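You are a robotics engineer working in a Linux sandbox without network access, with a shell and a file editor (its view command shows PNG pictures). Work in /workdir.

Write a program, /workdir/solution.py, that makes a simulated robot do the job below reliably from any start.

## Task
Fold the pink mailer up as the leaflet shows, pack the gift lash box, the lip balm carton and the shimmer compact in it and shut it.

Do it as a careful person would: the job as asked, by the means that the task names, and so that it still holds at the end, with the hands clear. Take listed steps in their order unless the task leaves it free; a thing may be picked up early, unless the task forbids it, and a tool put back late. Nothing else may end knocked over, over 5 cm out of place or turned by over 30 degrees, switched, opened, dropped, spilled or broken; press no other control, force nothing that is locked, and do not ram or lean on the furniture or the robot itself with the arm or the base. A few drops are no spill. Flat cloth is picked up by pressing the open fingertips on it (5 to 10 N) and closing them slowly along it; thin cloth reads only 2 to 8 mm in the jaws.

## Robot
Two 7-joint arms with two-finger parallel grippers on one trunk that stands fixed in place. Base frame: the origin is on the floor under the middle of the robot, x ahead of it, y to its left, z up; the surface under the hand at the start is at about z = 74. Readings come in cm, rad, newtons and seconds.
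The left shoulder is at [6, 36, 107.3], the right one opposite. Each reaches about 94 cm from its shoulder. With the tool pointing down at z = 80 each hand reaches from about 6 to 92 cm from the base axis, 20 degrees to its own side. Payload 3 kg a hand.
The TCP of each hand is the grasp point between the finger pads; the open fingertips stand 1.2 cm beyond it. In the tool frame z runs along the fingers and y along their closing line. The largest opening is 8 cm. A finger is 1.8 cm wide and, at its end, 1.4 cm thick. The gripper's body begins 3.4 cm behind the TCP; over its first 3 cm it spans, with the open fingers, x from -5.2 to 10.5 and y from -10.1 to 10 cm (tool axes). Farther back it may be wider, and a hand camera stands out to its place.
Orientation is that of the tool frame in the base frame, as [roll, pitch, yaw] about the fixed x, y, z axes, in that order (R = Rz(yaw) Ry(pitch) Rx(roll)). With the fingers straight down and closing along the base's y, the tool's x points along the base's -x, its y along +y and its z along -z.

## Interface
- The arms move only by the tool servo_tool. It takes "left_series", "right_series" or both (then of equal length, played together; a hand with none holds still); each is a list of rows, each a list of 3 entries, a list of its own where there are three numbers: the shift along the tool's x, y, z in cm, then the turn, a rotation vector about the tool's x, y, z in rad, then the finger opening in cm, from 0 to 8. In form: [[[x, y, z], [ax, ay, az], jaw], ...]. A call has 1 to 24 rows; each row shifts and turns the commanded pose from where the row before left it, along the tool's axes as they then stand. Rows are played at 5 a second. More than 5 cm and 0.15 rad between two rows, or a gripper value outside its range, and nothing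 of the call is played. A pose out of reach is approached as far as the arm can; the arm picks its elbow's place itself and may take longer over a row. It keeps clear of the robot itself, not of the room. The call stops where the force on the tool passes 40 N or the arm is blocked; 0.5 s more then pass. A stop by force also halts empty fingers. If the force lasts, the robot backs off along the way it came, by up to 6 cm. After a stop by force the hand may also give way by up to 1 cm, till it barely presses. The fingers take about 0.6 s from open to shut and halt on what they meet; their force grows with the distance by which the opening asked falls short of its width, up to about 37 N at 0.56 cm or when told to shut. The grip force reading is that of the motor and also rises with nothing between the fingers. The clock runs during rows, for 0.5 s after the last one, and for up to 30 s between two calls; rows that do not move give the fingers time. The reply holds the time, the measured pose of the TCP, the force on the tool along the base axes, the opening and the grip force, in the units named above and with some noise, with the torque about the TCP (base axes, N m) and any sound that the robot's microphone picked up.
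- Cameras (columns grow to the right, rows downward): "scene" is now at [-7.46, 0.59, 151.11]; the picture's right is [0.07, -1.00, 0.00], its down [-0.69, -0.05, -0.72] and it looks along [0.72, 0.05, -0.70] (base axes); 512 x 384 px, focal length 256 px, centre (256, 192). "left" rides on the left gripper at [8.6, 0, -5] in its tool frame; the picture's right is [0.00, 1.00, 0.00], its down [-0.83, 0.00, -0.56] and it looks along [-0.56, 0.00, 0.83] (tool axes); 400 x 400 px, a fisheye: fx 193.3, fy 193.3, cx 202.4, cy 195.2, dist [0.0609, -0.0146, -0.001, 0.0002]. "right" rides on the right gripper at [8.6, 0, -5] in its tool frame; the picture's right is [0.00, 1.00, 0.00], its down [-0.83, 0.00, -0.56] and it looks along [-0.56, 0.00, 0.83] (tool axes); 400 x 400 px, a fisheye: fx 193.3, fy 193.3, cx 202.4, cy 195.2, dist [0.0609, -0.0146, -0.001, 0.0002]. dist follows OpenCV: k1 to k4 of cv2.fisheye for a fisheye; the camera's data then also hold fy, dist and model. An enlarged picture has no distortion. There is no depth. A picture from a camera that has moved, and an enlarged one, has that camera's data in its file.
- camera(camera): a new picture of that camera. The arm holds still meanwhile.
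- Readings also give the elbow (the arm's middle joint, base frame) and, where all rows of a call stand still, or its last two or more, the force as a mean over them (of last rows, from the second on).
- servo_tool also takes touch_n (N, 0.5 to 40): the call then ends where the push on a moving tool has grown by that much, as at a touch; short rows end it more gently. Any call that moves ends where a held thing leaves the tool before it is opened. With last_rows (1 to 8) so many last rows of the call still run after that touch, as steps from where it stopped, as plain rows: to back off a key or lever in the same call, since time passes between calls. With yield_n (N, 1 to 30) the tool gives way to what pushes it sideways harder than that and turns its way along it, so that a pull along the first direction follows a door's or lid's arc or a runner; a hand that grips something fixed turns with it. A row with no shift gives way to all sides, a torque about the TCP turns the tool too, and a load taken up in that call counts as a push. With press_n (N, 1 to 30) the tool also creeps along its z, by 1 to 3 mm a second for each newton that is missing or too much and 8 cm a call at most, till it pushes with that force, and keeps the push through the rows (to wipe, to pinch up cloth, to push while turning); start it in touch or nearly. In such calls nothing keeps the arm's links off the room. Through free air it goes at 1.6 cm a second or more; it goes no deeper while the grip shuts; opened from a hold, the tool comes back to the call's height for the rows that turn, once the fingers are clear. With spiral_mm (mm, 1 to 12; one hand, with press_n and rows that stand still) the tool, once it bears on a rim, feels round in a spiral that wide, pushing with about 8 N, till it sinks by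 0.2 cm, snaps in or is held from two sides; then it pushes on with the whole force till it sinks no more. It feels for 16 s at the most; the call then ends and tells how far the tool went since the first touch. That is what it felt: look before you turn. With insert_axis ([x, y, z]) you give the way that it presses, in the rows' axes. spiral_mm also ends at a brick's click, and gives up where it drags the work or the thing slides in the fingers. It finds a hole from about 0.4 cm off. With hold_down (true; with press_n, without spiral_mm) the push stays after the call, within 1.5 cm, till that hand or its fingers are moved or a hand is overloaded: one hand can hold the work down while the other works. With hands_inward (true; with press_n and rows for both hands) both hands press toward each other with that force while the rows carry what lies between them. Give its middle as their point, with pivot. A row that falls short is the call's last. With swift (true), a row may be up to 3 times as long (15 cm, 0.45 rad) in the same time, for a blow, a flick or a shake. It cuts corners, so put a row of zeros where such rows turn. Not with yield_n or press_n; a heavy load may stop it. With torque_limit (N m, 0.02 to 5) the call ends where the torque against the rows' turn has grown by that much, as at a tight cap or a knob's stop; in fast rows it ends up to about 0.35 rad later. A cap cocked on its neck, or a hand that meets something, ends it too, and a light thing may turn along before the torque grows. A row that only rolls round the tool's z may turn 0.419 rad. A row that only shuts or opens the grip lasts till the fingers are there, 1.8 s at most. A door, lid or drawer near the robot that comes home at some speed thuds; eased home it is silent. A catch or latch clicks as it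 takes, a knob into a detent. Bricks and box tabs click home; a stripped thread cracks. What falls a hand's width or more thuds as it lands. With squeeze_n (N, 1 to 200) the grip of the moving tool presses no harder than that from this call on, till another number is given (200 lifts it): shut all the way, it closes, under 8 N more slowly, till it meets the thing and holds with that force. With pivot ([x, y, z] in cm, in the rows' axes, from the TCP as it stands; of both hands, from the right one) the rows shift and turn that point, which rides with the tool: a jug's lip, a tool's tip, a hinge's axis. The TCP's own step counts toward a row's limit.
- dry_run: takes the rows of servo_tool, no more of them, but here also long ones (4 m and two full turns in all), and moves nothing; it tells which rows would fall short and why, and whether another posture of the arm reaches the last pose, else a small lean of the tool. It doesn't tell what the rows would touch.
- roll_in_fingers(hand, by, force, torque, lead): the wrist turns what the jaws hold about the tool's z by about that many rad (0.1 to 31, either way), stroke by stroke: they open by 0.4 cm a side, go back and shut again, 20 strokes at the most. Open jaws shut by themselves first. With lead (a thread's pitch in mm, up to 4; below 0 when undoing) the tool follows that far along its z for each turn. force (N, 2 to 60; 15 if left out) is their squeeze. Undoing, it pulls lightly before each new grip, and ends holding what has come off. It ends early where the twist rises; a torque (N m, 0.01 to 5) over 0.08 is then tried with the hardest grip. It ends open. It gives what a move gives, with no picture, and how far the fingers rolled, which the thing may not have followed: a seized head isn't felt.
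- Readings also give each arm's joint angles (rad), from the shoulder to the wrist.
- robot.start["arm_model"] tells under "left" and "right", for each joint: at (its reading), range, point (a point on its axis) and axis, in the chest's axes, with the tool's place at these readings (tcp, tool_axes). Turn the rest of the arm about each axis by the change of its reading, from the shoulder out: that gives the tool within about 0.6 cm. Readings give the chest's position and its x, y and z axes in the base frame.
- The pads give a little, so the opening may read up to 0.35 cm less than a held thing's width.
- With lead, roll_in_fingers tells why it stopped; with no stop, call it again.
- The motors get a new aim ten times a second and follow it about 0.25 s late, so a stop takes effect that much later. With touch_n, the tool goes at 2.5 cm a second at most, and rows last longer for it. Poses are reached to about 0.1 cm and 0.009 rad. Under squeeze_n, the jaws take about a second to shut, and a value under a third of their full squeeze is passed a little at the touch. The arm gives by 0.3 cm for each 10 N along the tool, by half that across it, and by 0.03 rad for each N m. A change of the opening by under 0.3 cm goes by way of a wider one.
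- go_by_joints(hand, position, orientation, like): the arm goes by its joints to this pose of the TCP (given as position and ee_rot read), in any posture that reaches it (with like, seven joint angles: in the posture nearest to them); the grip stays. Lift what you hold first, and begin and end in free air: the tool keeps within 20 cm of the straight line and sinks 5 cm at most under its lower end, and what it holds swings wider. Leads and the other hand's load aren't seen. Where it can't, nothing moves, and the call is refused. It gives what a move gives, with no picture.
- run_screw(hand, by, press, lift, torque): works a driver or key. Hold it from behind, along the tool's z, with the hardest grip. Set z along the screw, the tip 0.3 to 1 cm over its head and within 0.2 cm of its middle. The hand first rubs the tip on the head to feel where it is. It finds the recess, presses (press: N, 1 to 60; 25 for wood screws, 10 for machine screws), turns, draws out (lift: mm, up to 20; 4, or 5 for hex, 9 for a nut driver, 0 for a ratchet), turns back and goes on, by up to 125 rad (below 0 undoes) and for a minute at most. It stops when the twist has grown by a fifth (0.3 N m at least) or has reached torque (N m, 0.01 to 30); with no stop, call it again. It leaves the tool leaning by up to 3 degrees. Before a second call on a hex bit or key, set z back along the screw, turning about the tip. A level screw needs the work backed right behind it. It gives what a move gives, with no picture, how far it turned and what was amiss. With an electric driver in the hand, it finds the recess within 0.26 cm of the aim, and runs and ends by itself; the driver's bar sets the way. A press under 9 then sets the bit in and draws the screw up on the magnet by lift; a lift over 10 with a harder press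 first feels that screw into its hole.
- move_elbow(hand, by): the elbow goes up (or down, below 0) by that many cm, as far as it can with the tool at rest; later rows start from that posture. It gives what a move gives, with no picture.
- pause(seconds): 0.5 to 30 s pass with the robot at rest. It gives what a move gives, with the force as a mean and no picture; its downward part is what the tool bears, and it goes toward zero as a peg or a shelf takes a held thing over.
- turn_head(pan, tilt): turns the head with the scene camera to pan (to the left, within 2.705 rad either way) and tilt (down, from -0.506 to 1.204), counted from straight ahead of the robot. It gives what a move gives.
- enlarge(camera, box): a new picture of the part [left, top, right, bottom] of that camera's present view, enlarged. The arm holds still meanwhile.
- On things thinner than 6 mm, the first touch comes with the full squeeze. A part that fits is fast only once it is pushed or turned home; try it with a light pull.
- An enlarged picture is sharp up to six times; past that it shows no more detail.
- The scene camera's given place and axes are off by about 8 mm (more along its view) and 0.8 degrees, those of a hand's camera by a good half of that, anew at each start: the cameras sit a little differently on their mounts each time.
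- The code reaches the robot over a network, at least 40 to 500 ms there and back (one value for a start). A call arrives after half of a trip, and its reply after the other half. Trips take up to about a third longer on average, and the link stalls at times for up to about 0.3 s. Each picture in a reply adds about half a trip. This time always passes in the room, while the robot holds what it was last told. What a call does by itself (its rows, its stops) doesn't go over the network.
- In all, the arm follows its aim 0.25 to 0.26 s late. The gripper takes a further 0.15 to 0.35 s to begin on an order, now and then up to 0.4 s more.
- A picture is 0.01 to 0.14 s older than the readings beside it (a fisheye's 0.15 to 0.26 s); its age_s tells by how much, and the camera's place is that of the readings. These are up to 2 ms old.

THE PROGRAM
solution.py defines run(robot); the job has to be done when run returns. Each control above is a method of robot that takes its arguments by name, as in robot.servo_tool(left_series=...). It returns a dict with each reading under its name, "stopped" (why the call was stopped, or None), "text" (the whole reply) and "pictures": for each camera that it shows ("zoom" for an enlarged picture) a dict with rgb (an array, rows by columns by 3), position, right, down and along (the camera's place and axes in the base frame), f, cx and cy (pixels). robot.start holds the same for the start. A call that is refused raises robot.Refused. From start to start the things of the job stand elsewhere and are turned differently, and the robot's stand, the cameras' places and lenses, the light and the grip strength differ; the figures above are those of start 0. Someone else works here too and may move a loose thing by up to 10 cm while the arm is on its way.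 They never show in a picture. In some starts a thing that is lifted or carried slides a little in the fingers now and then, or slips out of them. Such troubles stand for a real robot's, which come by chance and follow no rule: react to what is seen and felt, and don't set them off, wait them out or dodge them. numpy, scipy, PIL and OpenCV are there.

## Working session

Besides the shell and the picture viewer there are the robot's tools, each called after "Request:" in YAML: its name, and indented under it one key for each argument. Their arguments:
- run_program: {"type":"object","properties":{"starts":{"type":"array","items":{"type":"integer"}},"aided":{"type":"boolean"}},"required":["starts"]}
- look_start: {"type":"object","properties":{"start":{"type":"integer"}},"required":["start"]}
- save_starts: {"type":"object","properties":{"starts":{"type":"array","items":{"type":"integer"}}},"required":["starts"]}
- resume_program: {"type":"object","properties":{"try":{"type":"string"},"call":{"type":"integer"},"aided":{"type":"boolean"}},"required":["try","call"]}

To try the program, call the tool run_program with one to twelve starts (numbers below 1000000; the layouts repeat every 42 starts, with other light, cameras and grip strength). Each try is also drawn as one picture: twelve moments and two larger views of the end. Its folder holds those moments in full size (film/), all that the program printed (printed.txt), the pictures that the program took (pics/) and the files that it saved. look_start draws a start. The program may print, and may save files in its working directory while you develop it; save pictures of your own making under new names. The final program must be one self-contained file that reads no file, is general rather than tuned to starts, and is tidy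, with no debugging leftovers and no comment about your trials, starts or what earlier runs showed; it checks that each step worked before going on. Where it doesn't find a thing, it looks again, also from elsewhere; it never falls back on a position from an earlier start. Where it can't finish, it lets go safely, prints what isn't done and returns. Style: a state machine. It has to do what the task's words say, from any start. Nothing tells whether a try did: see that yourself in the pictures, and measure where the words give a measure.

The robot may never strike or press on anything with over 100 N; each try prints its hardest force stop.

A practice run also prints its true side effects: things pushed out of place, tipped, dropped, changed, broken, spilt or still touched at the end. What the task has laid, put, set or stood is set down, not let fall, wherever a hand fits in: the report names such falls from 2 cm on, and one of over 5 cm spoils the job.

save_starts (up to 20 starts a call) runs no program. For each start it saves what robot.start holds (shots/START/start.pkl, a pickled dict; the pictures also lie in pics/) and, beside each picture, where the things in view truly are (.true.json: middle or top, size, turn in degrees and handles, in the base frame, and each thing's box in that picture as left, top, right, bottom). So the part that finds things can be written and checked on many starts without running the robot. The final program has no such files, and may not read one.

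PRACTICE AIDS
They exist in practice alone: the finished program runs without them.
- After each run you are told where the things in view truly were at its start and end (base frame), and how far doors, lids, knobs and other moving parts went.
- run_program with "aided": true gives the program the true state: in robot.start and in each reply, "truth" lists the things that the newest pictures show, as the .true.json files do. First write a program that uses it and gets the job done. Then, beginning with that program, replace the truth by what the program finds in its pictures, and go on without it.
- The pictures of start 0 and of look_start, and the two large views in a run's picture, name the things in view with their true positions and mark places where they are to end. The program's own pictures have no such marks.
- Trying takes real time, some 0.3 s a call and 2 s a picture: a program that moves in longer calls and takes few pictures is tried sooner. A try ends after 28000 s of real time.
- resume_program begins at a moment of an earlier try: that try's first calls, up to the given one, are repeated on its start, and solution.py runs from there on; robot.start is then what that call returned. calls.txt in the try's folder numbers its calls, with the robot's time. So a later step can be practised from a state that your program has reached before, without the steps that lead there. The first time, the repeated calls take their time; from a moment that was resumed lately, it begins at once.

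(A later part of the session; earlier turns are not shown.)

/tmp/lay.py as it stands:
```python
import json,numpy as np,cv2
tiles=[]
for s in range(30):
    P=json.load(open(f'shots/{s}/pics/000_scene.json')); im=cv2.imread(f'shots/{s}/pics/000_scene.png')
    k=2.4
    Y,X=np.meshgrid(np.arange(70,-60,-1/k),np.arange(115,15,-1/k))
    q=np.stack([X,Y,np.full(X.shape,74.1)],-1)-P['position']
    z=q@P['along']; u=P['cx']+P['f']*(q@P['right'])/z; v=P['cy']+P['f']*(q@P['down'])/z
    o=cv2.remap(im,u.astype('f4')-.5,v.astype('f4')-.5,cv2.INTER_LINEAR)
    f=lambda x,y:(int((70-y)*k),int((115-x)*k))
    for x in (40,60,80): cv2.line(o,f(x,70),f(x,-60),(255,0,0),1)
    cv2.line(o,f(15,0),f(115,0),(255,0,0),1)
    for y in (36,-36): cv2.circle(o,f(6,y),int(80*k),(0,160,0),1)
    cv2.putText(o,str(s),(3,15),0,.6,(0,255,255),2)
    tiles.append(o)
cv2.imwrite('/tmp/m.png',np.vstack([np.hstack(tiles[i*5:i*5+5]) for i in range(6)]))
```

```bash
cd /workdir && cat dev/steps.py
```

```text
Z=V(0,0,1)
def lerp(x,xs,ys): return float(np.interp(x,xs,ys))
def state(b,h,t='',q=False):
    b.pic(h); m=b.T['pink mailer']; b.last=[x for x in b.last if x['name'].split()[2:3]!=['left' if h=='right' else 'right']]
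    print(f'   [{t}]#{b.n}',m['centre'],m['yaw'],'tilt',m['tilt'],' '.join(f"{''.join(w[0] for w in x['name'].split()[2:])}={x['now']:.0f}" for x in b.last if 'now' in x and abs(x['now'])>1.5),'L',b.force('left'),'R',b.force('right'),np.round(b.r[h+'_joint angles'],1) if q else '')
def walk(b,h,H,v,L,cam,W,n,rise,psi):
    """get a fingertip's face under the edge of a flat flap; returns B(u,w,rho,psi,phi), edge u, give, rho"""
    S=W+2.8; R0=H.tool(cam); sy=np.sign(R0[:,1]@H.d(0,1,0)); sx=-np.sign(R0[:,0]@H.d(1,0,0))
    oA=(0.87*sx,sy*S/2,1.2); oB=(0.87*sx,-sy*S/2,1.2)
    def Rr(rho,psi,phi=0): return rot(H.d(0,1,0),phi)@rot(Z,psi)@rot(H.d(1,0,0),rho)@R0
    A=lambda u,w,rho,psi: at(H.p(u,v+S/2,w),Rr(rho,psi),W,oA)
    B=lambda u,w,rho,psi,phi=0: at(H.p(u,v-S/2,w),Rr(rho,psi,phi),W,oB)
    def where(o): p,Q=b.pose(h); return H.inv(p+Q@V(*o))
    def fu(): return H.R.T@b.force(h)
    z=0.06; u=L-n/22
    b.go(h,A(L+0.7,10,0,psi),A(L+0.7,1.2,0,psi),quiet=True)
    b.go(h,*[A(L+0.7,w,0,psi) for w in (0.8,0.5,0.3,0.18,z)],A(u,z,0,psi),step=0.12,quiet=True) 
    for i in range(3):
        f=fu()[0]; print('   press',where(oA),fu())
        if f>n*0.78: break
        u-=np.clip((n-f)/20,0.1,0.4); b.go(h,A(u,z,0,psi),step=0.1,quiet=True)
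    e=where(oA)[0]; rho=np.degrees(np.arcsin(rise/S))
    b.go(h,*[A(u,z+S*sin(a),a,psi) for a in np.linspace(0,rho,7)[1:]],*[A(u,z+rise,rho,a) for a in np.linspace(psi,0,4)[1:]],*[B(u,z,rho,a) for a in np.linspace(0,-psi,4)[1:]],quiet=True)
    print('   B in',where(oB),fu())
    return B,e,e-u,rho
def front_wall(b,F,h='right',g='left'):
    hold(b,g,F,(-3.5,3),F.tool(90,-35),n=20,side=F.d(0,-3,0))
    H=F.sub(0,-6.4,-90); L=6.3; psi=5; rise=0.5
    B,e,d,rho=walk(b,h,H,5,L,0,2,9,rise,psi)
    def Q(w,phi): return B(e-L+np.sqrt(L*L-(w+rise-0.1)**2)-rise*np.tan(np.radians(phi))-lerp(w,[1.5,4],[d*0.85,0.15]),w,rho,-psi,phi)
    b.go(h,*[Q(0.06+1.74*sin(a),a) for a in np.linspace(2,16,8)],*[Q(w,16) for w in np.linspace(0.7,2.6,9)],*[Q(w,16) for w in np.linspace(2.9,4.8,7)])
    def S(a): k=lerp(a,[60,90],[1,0]); return B(e-L+4.85*cos(a)/sin(a)+0.14,4.85,rho*k,-psi*k,16*k)
    b.go(h,*[S(a) for a in range(60,97,4)],quiet=True); b.wait(2); state(b,h,'fw up')
    b.go(h,*[S(a) for a in (80,65)],B(7,4.85,0,0,0),B(7,12,0,0,0),step=1,quiet=True)
    b.shift(g,V(0,0,3),quiet=True); b.shift(g,V(0,10,15),quiet=True)
def wall_grip(F,h,x,a,jaw,r=3.6,z=0):
    """jaws round the front wall standing at angle a"""
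    R=rot(F.d(1,0,0),90-a)@F.tool(0 if h=='right' else 180)
    return at(F.p(x,-6.4-r*cos(a),z+0.14+r*sin(a)),R,jaw)
def pinch_front(b,F,h,x,a=58,upto=90):
    b.go(h,wall_grip(F,h,x,a,5,14),wall_grip(F,h,x,a,5,7.5),quiet=True)
    b.go(h,wall_grip(F,h,x,a,5),step=1,quiet=True); b.grip(h,0,squeeze_n=200)
    if upto!=a: b.go(h,*[wall_grip(F,h,x,t,0) for t in np.linspace(a,upto,8)[1:]],quiet=True)
def carry(b,F,G,h,x,a):
    n=int(max(np.linalg.norm(G.o-F.o)/1.0,abs(G.yaw-F.yaw)/3))+2
    P=[Frame(*(F.o+(G.o-F.o)*t)[:2],F.yaw+(G.yaw-F.yaw)*t) for t in np.linspace(0,1,n)]
    b.go(h,*[wall_grip(f,h,x,a,0,z=0.4) for f in P],wall_grip(G,h,x,a,0))
def let_go_front(b,F,h,x,a):
    b.go(h,wall_grip(F,h,x,a,6),quiet=True); b.go(h,wall_grip(F,h,x,a,6,14),quiet=True)
def tilted(F,w,axis,y,a):
    """pose w turned by a about the line along X through (y, table)"""
    p,R,j=w; Q=rot(F.d(*axis),a); c=F.p(0,y,0); return (c+Q@(p-c),Q@R,j)
def back_wall(b,F,h='left',g='right',top=150):
    s=-1
    def tool(phi,lead=0): return rot(Z,s*lead)@rot(F.d(0,s,0),phi)@F.tool(90+90*s)
    def S(a,r=13.8):
        lead=18*sin(a)*lerp(a,[35,70],[0,1]); phi=lerp(a,[90,140],[86,76])
        k=0.87*abs(cos(a))+1.4*abs(sin(a))+0.14
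        return at(F.p(s*11.5,6.4+r*cos(a)+k*sin(a),0.14+r*sin(a)-k*cos(a)),tool(phi,lead),0)
    T=lambda x,w,phi: at(F.p(s*x,20.2,w),tool(phi),0)
    G=lambda t: (tilted(F,wall_grip(F,g,3,58,0),(1,0,0),30.8,-t)[0],wall_grip(F,g,3,58,0)[1],0)
    b.move(**{h:[T(18,12,45),T(18,1.2,45)],g:[G(0),G(0)]},quiet=True)
    b.go(g,*[G(t) for t in np.linspace(0,22,6)],quiet=True)
    b.go(h,T(13.2,1.2,45),step=1.2,quiet=True)
    t=np.linspace(0,1,13)[1:]
    b.move(**{h:[T(lerp(k,[0,1],[13.2,11.5]),lerp(k,[0,1],[1.2,5.8]),lerp(k,[0,1],[45,86])) for k in t],g:[G(22*(1-k)) for k in t]})
    let_go_front(b,F,g,3,58); state(b,h,'let go')
    hold(b,g,F,(1,-0.5),F.tool(-90),n=15,z=1.2,up=12); state(b,h,'held')
    b.go(h,*[S(a) for a in range(32,86,4)],quiet=True)
    b.go(h,*[S(a) for a in (70,55,42,30)],quiet=True); state(b,h,'back off')
    b.shift(g,V(0,0,10),quiet=True)
    hold(b,g,F,(20.5,0),F.tool(0,-8),n=18,up=10); state(b,h,'held 2')
    b.go(h,*[S(a,lerp(a,[50,120],[14.3,13.4])) for a in range(40,141,5)],quiet=True); state(b,h,'140')
    P=lambda a: press_pose(F,a)
    b.shift(g,V(0,0,4),quiet=True); b.go(g,at(F.p(21,4,12),F.tool(10),8),at(F.p(19,10,12),F.tool(90),8),off(P(118),F.d(0,2,3)),quiet=True); state(b,g,'above',1); F1=true_frame(b); P=lambda a: press_pose(F1,a)
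    b.go(g,*[P(a) for a in np.linspace(118,146,8)],quiet=True); state(b,g,'146')
    b.go(g,*[P(a) for a in np.linspace(146.5,158,20)],quiet=True); state(b,g,'pressed'); b.wait(6); state(b,g,'pressed')
    b.go(g,*[P(a) for a in np.linspace(158,118,8)],off(P(118),F.d(0,2,3)),at(F.p(21,10,12),F.tool(90),8),at(F.p(28,0,16),F.tool(0),8),quiet=True)
    b.go(h,*[S(a,13.4) for a in np.linspace(140,75,14)],quiet=True); state(b,h,'rest')
    b.shift(h,F.d(s*10,0,4),quiet=True)
def press_pose(F,a): return against(F.p(3,6.4+5.2*cos(a),0.14+5.2*sin(a)),F.d(0,-sin(a),cos(a)),F.tool(90),8)
def lean(F,cam,out=0,back=0,s=1):
    """hand heading cam, leaning toward the side s and toward the lid"""
    t=F.d(-back,s*out,0); return Rot.from_rotvec(np.radians(t)).as_matrix()@F.tool(cam)
def level(F,s,phi,az=0):
    """fingers pointing in from the side s, camera up; az swings the wrist to the front"""
    return rot(Z,-s*az)@rot(F.d(0,s,0),phi)@F.tool(90+90*s)
def against(c,n,R,jaw=0,one=None):
    """fingertips pushing along n on the plane through c; one: direction of the only finger that touches"""
    m=R.T@n; o=V(0.87*np.clip(m[0]*8,-1,1),(1.4 if one is None else 0.7)*np.clip(m[1]*3,-1,1),0)
    return at(c-n*(0.14+n@(R@o)),R,jaw,(0,0 if one is None else np.sign(R[:,1]@one)*(jaw/2+0.7),1.2))
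def off(w,d,jaw=None): return (w[0]+d,w[1],w[2] if jaw is None else jaw)
def ear_pose(F,s,side,wall,a,R,height,r,*k):
    up=F.d(0,side*cos(wall),sin(wall)); inw=F.d(0,-side*sin(wall),cos(wall)); out=F.d(s,0,0)
    return against(F.p(10*s,6.4*side,0.14)+up*height+(out*cos(a)+inw*sin(a))*r,inw*cos(a)-out*sin(a),R,*k)
def grip_pose(F,s,x=6,a=88,jaw=0,z=0): return wall_grip(F,HAND[s],s*x,a,jaw,z=z)
def bear(b,h,n):
    for i in range(3):
        f=b.force(h)[2]
        if abs(f-n)<3: break
        b.shift(h,V(0,0,-np.clip((n-f)/19,-0.5,0.6)),step=0.25,quiet=True)
    print('   bear',b.force(h))
def take_front(b,F,s,a=55,x=6):
    g=HAND[s]
    b.go(g,grip_pose(F,s,x,a,5,z=10),wall_grip(F,g,s*x,a,5,7.5),quiet=True)
    b.go(g,grip_pose(F,s,x,a,5 if a<80 else 3),step=1,quiet=True); b.grip(g,0,quiet=True)
    b.go(g,*[grip_pose(F,s,x,t) for t in np.linspace(a,88,7 if a<80 else 2)[1:]],quiet=True)
def move_box(b,F,G,s,x=6):
    n=int(max(np.linalg.norm(G.o-F.o)/1.5,abs(G.yaw-F.yaw)/3))+2
    P=[Frame(*(F.o+(G.o-F.o)*t)[:2],F.yaw+(G.yaw-F.yaw)*t) for t in np.linspace(0,1,n)]
    b.go(HAND[s],*[grip_pose(f,s,x,z=0.4) for f in P],grip_pose(G,s,x),quiet=True)
def leave_front(b,F,s,a=55,x=6):
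    g=HAND[s]
    b.go(g,*[grip_pose(F,s,x,t) for t in np.linspace(88,a,5 if a<80 else 1)],grip_pose(F,s,x,a,3),quiet=True)
    b.go(g,wall_grip(F,g,s*x,a,3,8.5),off(wall_grip(F,g,s*x,a,3,8.5),F.d(0,-5,1)),off(grip_pose(F,s,x,88,3,z=10),F.d(s*16,-5,0)),quiet=True)
def front_ear(F,s,a): return ear_pose(F,s,-1,88,a,level(F,s,70),4.4,lerp(a,[30,130],[4.2,3.3]),8,F.d(0,1,0))
def back_ear1(F,s,bw,a):
    R=level(F,s,75,0)
    if a>=0: return ear_pose(F,s,1,bw,a,R,4.4,4.6)
    return off(ear_pose(F,s,1,bw,0,R,4.4,4.6),F.d(s*(cos(a)-1),-sin(a),0)*5.9)
def back_ear2(F,s,bw,a): return ear_pose(F,s,1,bw,a,lean(F,-90,lerp(a,[90,140],[12,20]),-28,s),lerp(a,[90,130],[4.0,4.6]),lerp(a,[30,110],[4.4,3.5]),8,F.d(-s,0,0))
def ears(b,F,s,bw,again=False):
    h=HAND[s]; out=F.d(s*4,0,0)
    P=lambda a: front_ear(F,s,a); a0=50 if again else -14
    b.go(h,off(P(a0),out+V(0,0,5)),off(P(a0),out),quiet=True)
    b.go(h,P(a0),*[P(a) for a in np.linspace(a0+9,158,16)],quiet=True); b.wait(2); state(b,h,'front ear')
    b.go(h,*[P(a) for a in np.linspace(158,74,7)[1:]],off(P(72),2*out),quiet=True)
    P=lambda a: back_ear1(F,s,bw,a)
    if not again:
        b.go(h,off(P(-14),out),off(P(-60),1.6*out),P(-60),*[P(a) for a in np.linspace(-48,72,13)],quiet=True); b.wait(1); state(b,h,'back ear 1')
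        b.go(h,P(55),P(38),off(P(38),1.5*out),quiet=True)
    P=lambda a: back_ear2(F,s,bw,a)
    b.go(h,at(F.p(s*23,0,9),F.tool(-90),8),off(P(25),out+V(0,0,2)),off(P(25),out),quiet=True); state(b,h,'between',1)
    b.go(h,*[P(a) for a in np.linspace(25,149,14)],quiet=True); b.wait(4); state(b,h,'back ear 2',1)
    b.go(h,*[P(a) for a in np.linspace(149,72,7)[1:]],off(P(72),out+V(0,0,2)),at(F.p(s*23,-1,10),F.tool(-90),0),quiet=True)
def chain(o,t,r):
    """point of the inner wall's outer face, r from its hinge; outer wall at o, both top creases together at t"""
    d=V(cos(o+t),sin(o+t))
    return V(0,0.14)+6.3*V(cos(o),sin(o))+0.68*V(cos(o+t/2),sin(o+t/2))+r*d+0.14*V(d[1],-d[0])
def flap_pose(F,s,o,t):
    u,w=chain(o,t,4.0); n=F.d(-s*sin(o+t),0,cos(o+t))
    return against(F.p(s*(10.33+u),-3.5,w)+0.14*n,n,level(F,s,lerp(o,[12,35,70],[55,72,78]),lerp(o,[30,80],[0,15])))
def under_flap(F,s,x,z): return at(F.p(s*x,-3.5,z),level(F,s,55),0)
def raise_flap(b,F,s):
    h=HAND[s]; g=HAND[-s]
    b.move(**{h:[under_flap(F,s,26.5,8),under_flap(F,s,26.5,1.6)],g:[grip_pose(F,-s),grip_pose(F,-s,z=6)]},quiet=True)
    b.go(h,under_flap(F,s,21.8,1.6),step=1.2,quiet=True); state(b,h,'under')
    b.go(g,grip_pose(F,-s,z=0.5),grip_pose(F,-s,z=-0.1),grip_pose(F,-s,z=-0.7),step=0.8,quiet=True); bear(b,g,16); state(b,h,'down')
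    b.go(h,*[flap_pose(F,s,o,8) for o in np.linspace(14,90,13)],*[flap_pose(F,s,90,t) for t in np.linspace(20,62,5)],quiet=True); state(b,h,'flap up')
    b.go(h,flap_pose(F,s,85,40),flap_pose(F,s,65,30),flap_pose(F,s,40,25),off(flap_pose(F,s,40,25),F.d(s*3,0,2)),quiet=True)
def straddle(F,s,o,t,r,phi,jaw=None,gap=0,y=-1):
    """inner finger on the inner wall; without jaw, the outer finger stands gap outside the upright outer wall"""
    n=V(sin(o+t),-cos(o+t)); P=chain(o,t,r)+n*1.4*max(0,sin(o+t+phi))
    if jaw is None: jaw=(0.14+gap-P[0])/cos(phi)
    R=lean(F,-90,phi,0,s); sy=-np.sign(R[:,1]@F.d(s,0,0))
    return at(F.p(s*(10.33+P[0]),y,P[1]),R,jaw,(0,sy*jaw/2,1.2))
def side_path(F,s):
    S=lambda *a,**k: straddle(F,s,*a,**k)
    return {'start':[off(S(40,22,3.2,36,5.6),F.d(s*3,0,0))],
     'up':[S(o,24,3.2,lerp(o,[40,90],[36,30]),5.6) for o in np.linspace(40,90,7)],
     'level':[S(90,t,3.2,28,5.6) for t in np.linspace(35,86,8)],
     'in':[S(90,t,3.2,26,gap=g) for t,g in((88,0.9),(90,0.5),(92,0.2),(94,0),(96,0),(98,0))],
     'down':[S(90,t,lerp(t,[100,145],[3.2,4.4]),lerp(t,[100,145],[25,4]),gap=0.05) for t in np.linspace(103,145,11)]}
def ridge(F,s,j,z,gap=0): return at(F.p(s*(10.47+gap-max(j,0.96)/2),-1,z),F.tool(-90),j)
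def press_down(b,h,n,rows=12,jaw=None,extra=None):
    p,R=b.cmd[h]; out=p-V(6,36 if h=='left' else -36,0); out[2]=0; out/=np.linalg.norm(out); d=-0.3*n*out/22
    return b.go(h,*[(p+d*min(1,i/6)+(0 if extra is None else extra(i)),R,jaw) for i in range(1,rows+1)],press_n=n,insert_axis=[float(x) for x in R.T@V(0,0,-1)])
def side_up(b,F,s):
    h=HAND[s]
    def show(t):
        b.pic(h); o,w,i=[b.T[f'pink mailer {h} '+n]['now'] for n in('outer wall','wall top','inner wall')]
        x=10.33+6.3*cos(o)+0.68*cos(o+w)+6.42*cos(o+w+i); z=0.14+6.3*sin(o)+0.68*sin(o+w)+6.42*sin(o+w+i)
        print(f'{t} #{b.n} o:{o} w:{w} i:{i} tab {x:.3f} {z:.3f} bw:{b.T["pink mailer back wall"]["now"]} tip',F.inv(b.tip(h)),'w',b.r[h+'_width'],b.r[h+'_finger_force'],'F',F.R.T@b.force(h))
    b.go(h,*[w for P in side_path(F,s).values() for w in P],quiet=True); show('145')
    b.go(h,*[ridge(F,s,j,2.55,0.05) for j in (3.2,2.8,2.4,2.0,1.6,1.25)],*[ridge(F,s,0.5,2.55)]*8,quiet=True); show('tight')
    for i in range(2):
        f=F.R.T@b.force(h)
        if abs(f[0])<3: break
        F=F.sub(np.clip(f[0]/22,-0.4,0.4),0,0); b.go(h,ridge(F,s,0.5,2.55),quiet=True); show('centre')
    out=F.p(s*10,0,0)-V(6,-36*s,74); out/=np.linalg.norm(out)
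    def P(z,jaw,x=0): return off(ridge(F,s,0.9,z),-out*0.25*max(0,2.2-z)-F.d(s*x,0,0),jaw)
    def dwell(z,jaw,n,x=0,**k): b.go(h,P(z,jaw,x),*[P(z,jaw,x+0.012*i) for i in range(1,n)],step=0.25,quiet=True,**k)
    b.heard=''
    b.go(h,*[P(z,1.1) for z in (2.5,2.45,2.4,2.3)],P(1.3,1.1),step=0.3,quiet=True); show('feel')
    k=np.clip(b.force(h)[2]/max(0.5,F.inv(b.tip(h))[2]-1.3),16,32); depth=lambda n: 2.15-n/k; print('   k',k)
    for i in range(3):
        dwell(depth(26),1.1,9,squeeze_n=200); show('pre')
        if 'click' in b.heard: break
        b.go(h,P(2.4,1.1),step=0.5,quiet=True); b.go(h,*[P(2.4,0)]*8,squeeze_n=7,quiet=True); show('held')
        dwell(depth(31),0,11,squeeze_n=13+2*i); show('pressed')
        if 'click' in b.heard: break
        dwell(depth(31),1.1,8,0.13,squeeze_n=200); show('loose')
        if 'click' in b.heard: break
        b.go(h,P(2.45,1.1),step=0.5,quiet=True); b.go(h,*[P(2.45,0.5)]*6,*[P(z,1.1) for z in (2.44,2.4,2.3)],quiet=True); show('again')
    dwell(depth(27),1.4,6,0.1,squeeze_n=200); show('home')
    b.go(h,P(2.4,1.4),P(2.8,3),P(10,3),step=1.2,quiet=True); show('off')
def item_pose(x,z,jaw):
    az=np.degrees(np.arctan2(x['centre'][1]+36,x['centre'][0]-6)); psi=(x['yaw']+90-az+90)%180-90+az
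    return at(V(*x['centre'][:2],z),rz(psi)@DOWN,jaw)
def drop_pose(F,x,z,jaw=0): return at(F.p(x,0,z),lean(F,-90,-x*2.2*(abs(x)<9),0),jaw)
def pack(b,F):
    h='right'
    for n,x,w in(('gift lash box',-4.9,4.5),('lip balm carton',-0.1,4.5),('shimmer compact',4.9,5)):
        t=b.T[n]
        b.go(h,item_pose(t,88,8),item_pose(t,80,8),quiet=True); b.pic(h); t=b.T[n]; print(t['centre'])
        b.go(h,item_pose(t,77.5,8),quiet=True); b.go(h,item_pose(t,75.15,8),step=0.8,quiet=True); b.grip(h,0,squeeze_n=20)
        b.go(h,item_pose(t,85,0),drop_pose(F,28,11),drop_pose(F,x,11),drop_pose(F,x,4),quiet=True); b.go(h,drop_pose(F,x,2.2),step=0.5)
        b.grip(h,w+0.5,quiet=True); b.go(h,drop_pose(F,x,11,w+0.5),quiet=True); state(b,h,n); print(F.inv(b.T[n]['centre']),b.T[n]['yaw'])
        b.go(h,drop_pose(F,28,11,8),quiet=True)
TOP=6.42; HY=6.89; LAM=-4.5
def lid_pt(F,x,lam,r): return F.p(x,HY-r*sin(lam),TOP+r*cos(lam))
def tuck_grip(F,s,t,jaw,x=5.8,lam=-3):
    Q=rot(F.d(1,0,0),t+lam)
    return at(lid_pt(F,0,lam,12.46)+Q@F.d(s*x,0,3.2),Q@level(F,s,70),jaw)
def fold_tuck(b,F,s):
    h=HAND[s]
    b.go(h,tuck_grip(F,s,0,5,18),tuck_grip(F,s,0,5),quiet=True); b.grip(h,0)
    b.go(h,*[tuck_grip(F,s,t,0) for t in np.linspace(0,92,14)]); b.wait(1); state(b,h,'tuck')
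    b.go(h,*[tuck_grip(F,s,t,0) for t in np.linspace(92,48,5)],tuck_grip(F,s,48,3),quiet=True)
    b.go(h,tuck_grip(F,s,48,3,19),quiet=True); state(b,h,'tuck off')
def wing_push(F,s,a): return against(lid_pt(F,s*9.22,LAM,6)+F.d(s*cos(a),-sin(a),0)*3.4,F.d(-s*sin(a),-cos(a),0),level(F,s,88))
def wing_jaws(F,s,x,front,gap,jaw=None): return at(lid_pt(F,s*x,LAM,6)+F.d(0,gap/2-front,0),level(F,s,88),gap if jaw is None else jaw)
def fold_wing(b,F,s):
    h=HAND[s]; P=lambda a: wing_push(F,s,a)
    b.go(h,off(P(-30),F.d(s*7,0,0)),P(-30),*[P(a) for a in np.linspace(-10,80,9)],quiet=True); state(b,h,'wing 80')
    b.go(h,*[wing_jaws(F,s,9.95,3.4,j) for j in (1,2,3,4.4,4.4,4.4)],quiet=True)
    b.go(h,wing_jaws(F,s,6.2,3.4,4.4),step=0.6,quiet=True); state(b,h,'wing in')
    b.go(h,*[wing_jaws(F,s,6.2,f,j) for f,j in ((3,3.7),(2.5,3.0),(2,2.3),(1.4,1.6))],wing_jaws(F,s,6.2,0.8,1,0),quiet=True); b.wait(5); state(b,h,'wing shut')
    b.go(h,*[wing_jaws(F,s,6.2,f,j) for f,j in ((1.5,2),(2.4,3.2),(3.4,4.4),(3.4,4.4))],wing_jaws(F,s,10.5,3.4,4.4),step=1.2,quiet=True); b.go(h,wing_jaws(F,s,19,3.4,4.4),quiet=True); state(b,h,'wing off')
def ridge_hold(F,z,x=10.05): return at(F.p(x,-0.5,6.56+z),level(F,1,80),7,(-0.87,0,1.2))
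def corner(F,lam,t,phi,give=0,jaw=4.0,x=3.5):
    R=lean(F,180,0,-phi); sy=-np.sign(R[:,1]@F.d(0,1,0)); th=lam+t
    n=F.d(0,cos(th),sin(th)); c=lid_pt(F,x,lam,12.46)+F.d(0,-sin(th),cos(th))*2.9+n*(0.14+1.4*max(0,sin(90+phi-th)))
    return at(c+F.d(0,give,0),R,jaw,(0,sy*jaw/2,1.2))
def on_lid(F,lam,phi,jaw,r=9.2,x=3.5):
    R=lean(F,180,0,-phi); sy=np.sign(R[:,1]@F.d(0,1,0))
    return at(lid_pt(F,x,lam,r)+F.d(0,cos(lam),sin(lam))*0.14,R,jaw,(0,sy*jaw/2,1.2))
LID=[(-4,30,0,0),(-4,50,0,0),(-1,65,0,0),(3,80,0,0),(8,95,0,0),(14,105,3,0),(22,110,8,0.1),(30,112,13,0.2),(38,113,18,0.3),(46,113,23,0.3),(53,113,28,0.3),(59,113,32,0.3),(64,113,35,0.3),(68,112,35,0.3),(71,110,35,0.3)]
def shut(b,F):
    h='left'; g='right'
    b.go(g,ridge_hold(F,5,19),ridge_hold(F,1),quiet=True); b.go(g,ridge_hold(F,-0.5),step=0.3); bear(b,g,17); state(b,g,'ridge')
    W=[corner(F,*k) for k in LID]
    b.go(h,off(W[0],F.d(-22,0,3)),off(W[0],V(0,0,3)),W[0],quiet=True)
    for a,e in((1,4),(4,6),(6,8),(8,10),(10,13),(13,15)): b.go(h,*W[a:e],step=1,quiet=True); state(b,g,'lid %d %d'%LID[e-1][:2]); snap(b,F,16,(0,0,8))
    b.go(h,*[on_lid(F,lerp(k,[0,1],[71,76]),35*(1-k),4+2.5*k) for k in np.linspace(0.2,1,6)],quiet=True); state(b,g,'on lid')
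    b.go(h,on_lid(F,92,0,6.5),step=0.5,quiet=True); b.wait(2); state(b,g,'pressed'); snap(b,F,16,(0,0,8))
    b.shift(h,V(0,0,10),quiet=True); state(b,g,'free'); b.go(g,ridge_hold(F,1),ridge_hold(F,5,19),quiet=True); b.wait(3); state(b,g,'end')
def angles(b,F):
    snap(b,F,18,(0,0,4)); return {''.join(w[0] for w in x['name'].split()[2:]):x['now'] for x in b.T.values() if 'now' in x}
def hand_over(b,F,s,x=6,x_old=6):
    """the hand of side s takes the upright front wall and the other lets go"""
    g=HAND[s]; h=HAND[-s]
    b.go(g,grip_pose(F,s,x+6,88,4,z=9),grip_pose(F,s,x,88,4,z=5),quiet=True); b.go(g,grip_pose(F,s,x,88,4),step=1,quiet=True); b.grip(g,0,quiet=True)
    b.go(h,grip_pose(F,-s,x_old,88,3),quiet=True); b.go(h,grip_pose(F,-s,x_old,88,3,z=5),grip_pose(F,-s,x_old+6,88,3,z=9),quiet=True)
```

```bash
cd /workdir && cat dev/e12.py; echo -----; cat dev/e17.py; echo ----; cat dev/kin.py; echo ----; cat dev/v1.py; echo ---; cat mk.sh pr.sh; echo ---; cat dev/geo.py
```

```text
def see(b,F,*a): snap(b,F,*a); F=true_frame(b); print(F,'call',b.n); return F
def run_(robot):
    b=Bot(robot); G=Frame(47,24,-90)
    back_wall(b,G); park(b,G,-1,50); park(b,G,1); F=see(b,G)
    take_front(b,F,1); G=Frame(52,22,-90); move_box(b,F,G,1); F=see(b,G)
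    ears(b,F,-1,90); park(b,F,-1); hand_over(b,F,-1); park(b,F,1); F=see(b,F)
    ears(b,F,1,88); park(b,F,1); F=see(b,F,16)
    raise_flap(b,F,1); snap(b,F,16,(8,0,4)); print(b.n); side_up(b,F,1); park(b,F,1)
    if angles(b,F)['row']<80: return
    G=Frame(52,14,-90); move_box(b,F,G,-1); hand_over(b,G,1); park(b,G,-1); F=see(b,G)
    raise_flap(b,F,-1); side_up(b,F,-1); park(b,F,-1); leave_front(b,F,1,88)
    if angles(b,F)['low']<80: return
    park(b,F,1); F=see(b,F,40,(20,0,0))
    pack(b,F); park(b,F,1); F=see(b,F)
    take_front(b,F,-1,88); bear(b,'left',12); fold_tuck(b,F,1); fold_wing(b,F,1); park(b,F,1)
    hand_over(b,F,1,5); park(b,F,-1); bear(b,'right',12); fold_wing(b,F,-1); leave_front(b,F,1,88,5); park(b,F,-1); park(b,F,1); F=see(b,F)
    shut(b,F); park(b,F,1); snap(b,F,16)
-----
def see(b,F,*a): snap(b,F,*a); F=true_frame(b); print(F,'call',b.n); return F
def run_(robot):
    b=Bot(robot); F=Frame(52.55,14.63,-89.77)
    leave_front(b,F,1,88,5); park(b,F,-1); park(b,F,1); F=see(b,F)
    shut(b,F); park(b,F,1); park(b,F,-1); snap(b,F,16); b.wait(10); snap(b,F,16)
----
AM={'left': {'at': [0.13177, 0.24504, 0.08186, 1.96437, -0.02478, 0.93305, 0.22619], 'range': [[-2.86234, 2.86234], [-1.72788, 1.72788], [-2.86234, 2.86234], [0.10472, 3.03687], [-2.86234, 2.86234], [-0.57596, 3.12414], [-3.64774, 2.07694]], 'point': [[6.0, 36.0, 0.0], [6.0, 36.0, 0.0], [13.6, 34.99, 30.66], [21.42, 33.28, 28.66], [56.32, 25.47, 12.42], [56.32, 25.47, 12.42], [64.9, 23.5, 1.72]], 'axis': [[0.0, 0.0, -1.0], [0.1313, 0.9913, 0.0], [-0.2405, 0.0319, -0.9701], [0.2095, 0.9776, -0.0198], [-0.783, 0.1798, 0.5954], [0.2239, 0.9746, 0.0001], [-0.0001, 0.0, 1.0]], 'slides': [False, False, False, False, False, False, False], 'tcp': [64.9, 23.5, -8.28], 'tool_axes': [[-1.0, -0.0004, -0.0001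], [-0.0004, 1.0, 0.0], [0.0001, 0.0, -1.0]]}, 'right': {'at': [0.08535, 0.02025, 0.07121, 2.10679, -0.00175, 1.01473, 0.15708], 'range': [[-2.86234, 2.86234], [-1.72788, 1.72788], [-2.86234, 2.86234], [0.10472, 3.03687], [-2.86234, 2.86234], [-0.57596, 3.12414], [-3.64774, 2.07694]], 'point': [[6.0, -36.0, 0.0], [6.0, -36.0, 0.0], [6.64, -35.95, 31.59], [14.78, -34.66, 31.43], [51.3, -28.88, 18.16], [51.3, -28.88, 18.16], [59.99, -27.5, 7.46]], 'axis': [[0.0, 0.0, 1.0], [-0.0852, 0.9964, 0.0], [0.0201, 0.0017, 0.9998], [-0.1558, 0.9878, 0.0014], [0.8388, 0.1331, -0.5279], [-0.1568, 0.9876, 0.0], [0.0, 0.0, -1.0]], 'slides': [False, False, False, False, False, False, False], 'tcp': [59.99, -27.5, -2.54], 'tool_axes': [[-1.0, -0.0004, 0.0], [-0.0004, 1.0, 0.0], [0.0, 0.0, -1.0]]}}
CH=V(0,0,107.3)
def rodr(k,a):
    K=np.array([[0,-k[2],k[1]],[k[2],0,-k[0]],[-k[1],k[0],0]]); return np.eye(3)+np.sin(a)*K+(1-np.cos(a))*K@K
class Arm:
    def __init__(s,h):
        m=AM[h]; s.at=np.array(m['at']); s.lim=np.array(m['range']); s.P=np.array(m['point'])+CH; A=np.array(m['axis']); s.A=A/np.linalg.norm(A,axis=1)[:,None]
        s.tcp=np.array(m['tcp'])+CH; s.R=np.array(m['tool_axes']).T
    def fk(s,q):
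        R=np.eye(3); t=np.zeros(3); P=[];A=[]
        for i in range(7):
            P.append(R@s.P[i]+t); A.append(R@s.A[i]); Q=rodr(s.A[i],q[i]-s.at[i]); t=R@(s.P[i]-Q@s.P[i])+t; R=R@Q
        p=R@s.tcp+t; P=np.array(P);A=np.array(A)
        return p,R@s.R,np.r_[np.cross(A,p-P).T/100,A.T],P
    def ik(s,q,p,R,bias=None,k=0,it=12,lam=0.02):
        q=np.array(q,float)
        for i in range(it):
            a,Q,J,_=s.fk(q); e=np.r_[(p-a)/100,Rot.from_matrix(R@Q.T).as_rotvec()]
            Ji=J.T@np.linalg.inv(J@J.T+lam**2*np.eye(6)); d=Ji@e
            if bias is not None and i<it-4: d+=(np.eye(7)-Ji@J)@(k*(bias-q))
            q=np.clip(q+d*min(1,0.4/(np.abs(d).max()+1e-9)),*s.lim.T)
        return q,np.linalg.norm(e[:3])*100+np.linalg.norm(e[3:])*20
ARM={h:Arm(h) for h in AM}
def dense(h,W,step=3,astep=0.11):
    out=[]
    for (p0,R0,_),(p,R,_) in zip(W,W[1:]):
        (t0,y0),(t1,y1)=split(h,p0,R0),split(h,p,R)
        m=max(1,int(np.ceil(np.linalg.norm(p-p0)/step)),int(np.ceil(np.hypot(np.linalg.norm(t1-t0),np.radians(y1-y0))/astep)))
        out+=[(p0+(p-p0)*k/m,Rot.from_rotvec(t0+(t1-t0)*k/m).as_matrix()@rz(y0+(y1-y0)*k/m)@DOWN) for k in range(1,m+1)]
    return out
def follow(h,q,W,**k):
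    A=ARM[h]; p,R,_,_=A.fk(q); worst=0
    for p,R in dense(h,[(p,R,0)]+list(W)): q,e=A.ik(q,p,R,**k); worst=max(worst,e)
    return q,worst
def swivel(h,p,R,sw):
    s=1 if h=='right' else -1; A=ARM[h]; S=V(6,-s*36,107.3); az=s*np.arctan2(p[1]-S[1],p[0]-6)
    q,_=A.ik(V(az,0.2,0,2.0,0,0.9,az),p,R,it=30)
    def ang(q):
        P=A.fk(q)[3]; ax=P[4]-S; ax/=np.linalg.norm(ax); up=Z-ax*ax[2]; up/=np.linalg.norm(up); e=P[3]-S
        return np.degrees(np.arctan2(e@np.cross(ax,up)*s,e@up))
    for i in range(120):
        a=ang(q)
        if abs(a-sw)<1.5: break
        n=np.linalg.svd(A.fk(q)[2])[2][-1]
        q,_=A.ik(q+0.05*n*np.sign((ang(q+0.01*n)-a)*(sw-a)+1e-12),p,R,it=3)
    return q
def park(b,F,s,sw=0,jaw=0):
    h=HAND[s]; w=at(F.p(s*27,-3,16),F.tool(-90),jaw); b.go(h,w,step=4.5,astep=0.14,quiet=True)
    q=swivel(h,w[0],w[1],sw); q0=np.array(b.r[h+'_joint angles'])
    if np.abs(q-q0).max()>0.3:
        t=b.r['time_s']; b.call('go_by_joints',hand=h,position=[float(x) for x in w[0]],orientation=[float(x) for x in Rot.from_matrix(w[1]).as_euler('xyz')],like=[float(x) for x in q])
        print('   park',h,q0,q,np.array(b.r[h+'_joint angles']),f"{b.r['time_s']-t:.1f}s",b.pose(h)[0]-w[0]); b.cmd[h]=w[:2]
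----
import pickle,sys,time
exec(open('src/a_base.py').read()); exec(open('src/b_vision.py').read())
np.set_printoptions(precision=2,suppress=True,linewidth=200)
PIV={'back wall':(0,6.4),'front wall':(0,-6.4),'left outer wall':(-10.33,0),'right outer wall':(10.33,0),'lid':(0,12.7),'tuck flap':(0,25.16),'left wall top':(-16.63,0),'right wall top':(16.63,0),'left inner wall':(-17.31,0),'right inner wall':(17.31,0)}
def truth(T):
    A=[(0,0)];B=[T['pink mailer']['centre'][:2]]
    for n,x in T.items():
        if n[12:] in PIV: A.append(PIV[n[12:]]);B.append(x['pivot'][:2])
    A=np.array(A,float);B=np.array(B);a=A-A.mean(0);c=B-B.mean(0)
    y=np.degrees(np.arctan2((a[:,0]*c[:,1]-a[:,1]*c[:,0]).sum(),(a*c).sum())); o=B.mean(0)-turn(UP,y)[:2,:2]@A.mean(0); return Frame(*o,y)
def err(m,G): return np.r_[G.to_local(m.frame.origin)[:2],wrap(m.frame.yaw-G.yaw)]
def cal(s):
    D=pickle.load(open(f'runs/052_start{s}/data.pkl','rb')); G=truth(D['truth']); M={c:np.zeros(6) for c in MOUNT_DOUBT}
    t=time.time(); W=View(D['wide'],'scene',M); m=search_blank(W); e0=err(m,G); t1=time.time()
    H=[View(D[k],k[:-1],M) for k in ('left0','left1','left2','right0')]; Zm=View(D['zoom'],'scene',M)
    m=fit_mailer(place_mailer(m,H[1],5,6),[H[1]]); e1=err(m,G)
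    m=fit_mailer(m,H,cameras=('left','right'),reaches=(2,1.2,0.7,0.4,0.25,0.25))
    e2=err(m,G)
    m2=fit_mailer(place_mailer(m,Zm,5,6),[Zm]); M['scene'][:3]=Zm.given_axes@(m.frame.origin-m2.frame.origin)
    m=fit_mailer(m,H+[Zm],cameras=('left','right','scene'),reaches=(1.5,0.8,0.4,0.25,0.25))
    print(s,e0,e1,e2,err(m,G),np.array([agreement(m,[v]) for v in H+[Zm,W]]),f'{t1-t:.1f} {time.time()-t1:.1f}s'); print('    ',*M.values())
    return D,m,M,H,Zm
if __name__=='__main__':
    for s in (0,2,7,9,10,12,14,16): cal(s)
---
#!/bin/bash
cd /workdir; cat dev/lib.py "$@" > solution.py; python3 -m py_compile solution.py
#!/bin/bash
cd /workdir; d=$(ls -d runs/* | tail -1); echo $d; grep -v '^ *$' $d/printed.txt | sed -E 's/ [a-z]{1,3}=-?0\b//g' | cut -c1-${1:-150}
---
exec(open('/workdir/dev/lib.py').read()); exec(open('/workdir/dev/steps.py').read())
import cv2
def rect(a,b,c,d): return [(a,c),(b,c),(b,d),(a,d)]
PAN={'floor':(None,None,None,rect(-10.33,10.33,-6.4,6.4)),
 'fw':('floor',(0,-6.4),(-1,0),rect(-10,10,-12.7,-6.4)),'bw':('floor',(0,6.4),(1,0),rect(-10,10,6.4,12.7)),
 'l':('bw',(0,12.7),(1,0),rect(-9.22,9.22,12.7,25.16)),'tf':('l',(0,25.16),(1,0),[(-8.7,25.16),(8.7,25.16),(8.7,29.3),(7.2,30.8),(-7.2,30.8),(-8.7,29.3)])}
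for s,n in((1,'r'),(-1,'l')):
    m=lambda P:[(s*x,y) for x,y in P]
    PAN[n+'fe']=('fw',(10*s,0),(0,-s),m([(10,-6.7),(10,-12.55),(13.6,-12.3),(15.9,-11),(15.9,-7.1)]))
    PAN[n+'be']=('bw',(10*s,0),(0,-s),m([(10,6.7),(10,12.55),(13.6,12.3),(15.9,11),(15.9,7.1)]))
    PAN[n+'ow']=('floor',(10.33*s,0),(0,-s),m(rect(10.33,16.63,-6.55,6.55)))
    PAN[n+'wt']=(n+'ow',(16.63*s,0),(0,-s),m(rect(16.63,17.31,-6.2,6.2)))
    PAN[n+'iw']=(n+'wt',(17.31*s,0),(0,-s),m([(17.31,-6.2),(23.52,-5.9),(23.52,5.9),(17.31,6.2)]))
    PAN[n+'lw']=('l',(9.22*s,0),(0,-s),m([(9.22,12.8),(11.3,13.6),(13.3,15.5),(14.6,18.1),(14.6,22.7),(9.22,24.5)]))
def samp(P):
    P=np.array(P,float); out=[]
    for a,b in zip(P,np.roll(P,-1,0)): out+=list(np.linspace(a,b,int(np.linalg.norm(b-a)/0.3)+2))
    for x in np.arange(P[:,0].min(),P[:,0].max(),0.5):
        for y in np.arange(P[:,1].min(),P[:,1].max(),0.5):
            if cv2.pointPolygonTest(P.astype('f4'),(x,y),False)>0: out.append((x,y))
    return np.c_[np.array(out),np.full(len(out),0.14)]
PTS={n:samp(p[3]) for n,p in PAN.items()}
def blank(**A):
    T={};out={}
    for n,(par,pv,ax,_) in PAN.items():
        if par is None: T[n]=(np.eye(3),np.zeros(3))
        else:
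            Q=rot((*ax,0),A.get(n,0)); c=V(*pv,0.14); R,t=T[par]; T[n]=(R@Q,R@(c-Q@c)+t)
        out[n]=PTS[n]@T[n][0].T+T[n][1]
    return out
def boxes(w):
    B={'body':(-2.2,2.2,-10.2,10.2,-6,-3.4),'body2':(-3.1,3.1,-9.8,9.8,-10.3,-6),'block':(-5.2,-3,-2.5,2.5,-9.5,-4.5),'cam':(3,10.5,-2.2,2.2,-7,-3.3),'wrist':(-4.6,4.6,-4.6,4.6,-32,-10.3)}
    for s in(1,-1):
        B['tip%+d'%s]=(-.87,.87,*sorted((s*w/2,s*(w/2+1.4))),-.6,1.2); B['base%+d'%s]=(-1.05,1.05,*sorted((s*(w/2+.5),s*(w/2+2.6))),-3.4,-1.4)
    return B
def sd(q,b):
    b=np.array(b).reshape(3,2); d=np.abs(q-b.mean(1))-(b[:,1]-b[:,0])/2
    return (np.linalg.norm(np.maximum(d,0),axis=1)+np.minimum(d.max(1),0)).min()
def hand_pts(w):
    p,R,j=w; out={}
    for n,b in boxes(j).items():
        g=np.stack(np.meshgrid(*[np.linspace(b[i],b[i+1],int((b[i+1]-b[i])/1)+2) for i in(0,2,4)]),-1).reshape(-1,3); out[n]=g@R.T+p
    return out
def check(w,B,other=None,lim=1.0,t=''):
    p,R,j=w; res=[]; O=dict(B)
    if other is not None: O.update({'o_'+k:v for k,v in hand_pts(other).items()})
    for n,b in boxes(j).items():
        for k,P in O.items():
            d=sd((P-p)@R,b)
            if d<lim: res.append((d,f'{n}/{k}'))
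    for n,P in hand_pts(w).items():
        if P[:,2].min()<lim: res.append((P[:,2].min(),n+'/table'))
    print(t,' '.join(f'{k}={d:.1f}' for d,k in sorted(res)[:7]))
F0=Frame(0,0,0,0)
```

```bash
cd /workdir && cat dev/lay.py; echo ----; cat dev/k2.py; echo ----; cat dev/v3.py; echo; cat dev/e18.py; ls runs | tail -20; ls runs/052_start0
```

```text
import json,pickle,numpy as np,cv2
def rot(a): a=np.radians(a); return np.array([[np.cos(a),-np.sin(a)],[np.sin(a),np.cos(a)]])
half=[(0,-12.7),(10,-12.7),(15.9,-11),(15.9,-6.6),(23.5,-6),(23.5,6),(15.9,6.6),(15.9,11),(10,12.7),(14.6,18),(14.6,23),(9,25),(8.7,30.8)]
OUT=np.array(half+[(-x,y) for x,y in half[::-1]])
ims=[];S=2.0
for s in range(30):
    T={}
    for c in ['scene','left','right']:
        for t in json.load(open(f'shots/{s}/pics/000_{c}.true.json'))['things']: T[t['name']]=t
    st=pickle.load(open(f'shots/{s}/start.pkl','rb')); P=st['pictures']['scene']
    X,Y=np.meshgrid(np.arange(115,15,-1/S),np.arange(80,-60,-1/S),indexing='ij')
    q=np.stack([X,Y,X*0+74],-1)-np.array(P['position']); z=q@P['along']
    u=P['cx']+P['f']*(q@P['right'])/z; v=P['cy']+P['f']*(q@P['down'])/z
    im=cv2.remap(np.array(P['rgb'],np.uint8),u.astype('f4'),v.astype('f4'),cv2.INTER_LINEAR)
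    px=lambda p:np.int32(np.c_[(80-p[:,1])*S,(115-p[:,0])*S])
    m=T['pink mailer']; cv2.polylines(im,[px(OUT@rot(m['yaw']).T+m['centre'][:2])],True,(255,0,0),1)
    for n,t in T.items():
        if 'size' in t and 'mailer' not in n:
            c=np.array([(1,1),(1,-1),(-1,-1),(-1,1)])*np.array(t['size'][:2])/2
            cv2.polylines(im,[px(c@rot(t['yaw']).T+t['centre'][:2])],True,(0,255,0),1)
    for y in (36,-36): cv2.circle(im,(int((80-y)*S),195),3,(0,0,255),-1)
    cv2.putText(im,str(s),(2,12),0,.45,(255,255,0),1); ims.append(im)
cv2.imwrite('/tmp/lay.png',np.vstack([np.hstack(ims[i:i+5]) for i in range(0,30,5)])[...,::-1])
----
exec(open('/workdir/dev/k1.py').read().split("if __name__")[0])
def run_path(h,W,sw):
    w=(V(40,50 if h=='left' else -48,103),DOWN,8); q=swivel(h,w[0],w[1],sw); Q=[];worst=0;m=9; z0=ARM[h].fk(q)[3][3]
    for x in W:
        q,e=follow(h,q,[x]); Q.append(q); worst=max(worst,e); m=min(m,marg(h,q))
    return Q,worst,m
for sw in (0,30,50):
    q=swivel('right',V(40,-48,103),DOWN,sw); print(sw,q,ARM['right'].fk(q)[3][3])
for s,F,T in sorted(LAY,key=lambda l:l[1].yaw):
    if s not in (12,7,2,18,17,29,11,5,4,9,0,13,26): continue
    out=''
    h,g,v=('left','right',-4.4) if F.yaw<-100 else ('right','left',4.4 if F.yaw<-35 else 0 if F.o[0]<66 else -4.4)
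    for sw,sg in ((0,0),(30,30),(50,50),(-30,-30)):
            R=F.tool(90,-35); Hq,e1,m1=run_path(g,[at(F.p(-0.4*v,3,14),F.tool(90),8),at(F.p(-0.4*v,3,0.8),R,8)],sg)
            W=[at(F.p(v,-14,10),F.tool(-90),2),at(F.p(v,-13.6,0),F.tool(-90),2),at(F.p(v,-12.5,3),F.tool(-90,-16),2),at(F.p(v,-6.9,4.85),F.tool(-90),2)]
            Q,e2,m2=run_path(h,W,sw)
            P,e3,m3=run_path(h,W[:1]+[wall_grip(F,h,3 if h=='right' else -3,58,5,14),wall_grip(F,h,3 if h=='right' else -3,58,5)],sw)
            out+=f' | {h[0]}{v:+.0f} e{e1:.0f},{e2:.0f},{e3:.0f} m{m1:.2f},{m2:.2f},{m3:.2f} g{min(gap(*((Hq[-1],q) if g=="left" else (q,Hq[-1]))) for q in Q):.0f}'
    print(s,F,out)
----
exec(open('dev/v1.py').read().split("if __name__")[0]); exec(open('src/c_table.py').read())
ims=[]
for s in (0,2,7,9,10,12,14,16):
    D,m,M,H,Zm=cal(s); W=View(D['wide'],'scene',M); t=time.time(); T=Table(W,m); t=time.time()-t
    def e(g,f,tr): x=tr[g.name]; return np.r_[f.origin[:2]-x['centre'][:2],0 if g.round else wrap(f.yaw-x['yaw'],180)]
    print('    edge',T.edge,f'{t:.1f}s',*[e(g,f,D['truth']) for g,f in T.gifts.items()])
    for g in GIFTS:
        for k in ('88','80'):
            for src in ('gift lash box','shimmer compact'):
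                if src!=g.name and not (g is GIFTS[1] and k=='88'): continue
                v=View(D[src+k],'right',M); tr=D[src+k+'T']; r=g.find(v,tr[g.name]['centre'][:2],(14,14),74.6); r2=g.find(v,tr[g.name]['centre'][:2],(14,14),74)
                print('      ',g.name[:6],k,r and e(g,r[0],tr),r and round(r[1],3),r2 and round(r2[1],3),end='')
    print()
    rgb,pl=W.from_above(W.rgb,*WORK_AREA,74,0.5); im=np.clip(rgb,0,255).astype('u1')
    for p in T.obstacles():
        i,j=int((p[0]-20)*2),int((p[1]+54)*2)
        if 0<=i<im.shape[0] and 0<=j<im.shape[1]: im[i,j]=(255,0,0) if p[2]>80 else (0,0,255) if p[2]<75 else (0,255,0)
    im[int((T.edge-20)*2)]=(255,255,0); ims.append(cv2.resize(im[::-1,::-1],None,fx=1.6,fy=1.6,interpolation=cv2.INTER_NEAREST))
cv2.imwrite('/tmp/m.png',np.vstack([np.hstack(ims[:4]),np.hstack(ims[4:])])[...,::-1])

import pickle
def run_(robot):
    b=Bot(robot); D={'start':b.r['pictures']}
    def down(x,y,z,psi): return (V(x,y,z),rz(psi)@DOWN,8)
    def zoom(c,w):
        P=D['scene']; q=c-P['position']; z=q@P['along']
        u=P['cx']+P['f']*(q@P['right'])/z; v=P['cy']+P['f']*(q@P['down'])/z; w=P['f']*w/z
        return b.pic('scene',[max(0,u-w),max(0,v-w*.75),min(512,u+w),min(384,v+w*.75)])
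    HL,HR=down(38,52,103,0),down(38,-50,103,0)
    b.move(left=[HL],right=[HR],step=4.5,astep=0.14)
    b.call('turn_head',pan=0.1,tilt=0.85)
    D['scene']=b.pic('scene'); F=true_frame(b); c=F.p(0,6,0)
    D['zoom']=zoom(c,34); F=true_frame(b); D['wide']=zoom(V(62,5,74),62)
    def over(psi,back,z=100): return down(c[0]-back*cos(psi),c[1]-back*sin(psi),z,psi)
    for i,w in enumerate((over(-75,14),over(-20,4,98),over(25,16))):
        w[0][0]=np.clip(w[0][0],38,64); b.go('left',w,step=4.5,astep=0.14); D['left%d'%i]=b.pic('left')
    b.move(left=[HL],right=[over(55,22,98)],step=4.5,astep=0.14); D['right0']=b.pic('right')
    b.go('right',HR,step=4.5,astep=0.14); D['zoom2']=zoom(c,34); D['truth']=dict(b.T)
    t=b.T['lip balm carton']; D['items']=zoom(V(*t['centre']),20)
    for n in ('gift lash box','shimmer compact'):
        t=b.T[n]; b.go('right',item_pose(t,88,8),step=4.5,astep=0.14); D[n+'88']=b.pic('right'); D[n+'88T']=dict(b.T); t=b.T[n]
        b.go('right',item_pose(t,80.5,8)); D[n+'80']=b.pic('right'); D[n+'80T']=dict(b.T)
    D['truth2']=dict(b.T)
    pickle.dump(D,open('data.pkl','wb'))
041_start1
042_start1
043_start1
044_start1
045_start1
046_start1
047_start1
048_start1
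049_start1
050_start1
051_start1
052_start0
052_start10
052_start12
052_start14
052_start16
052_start2
052_start7
052_start9
053_start1
calls.txt
data.pkl
film
film.png
pics
printed.txt
solution.py
```

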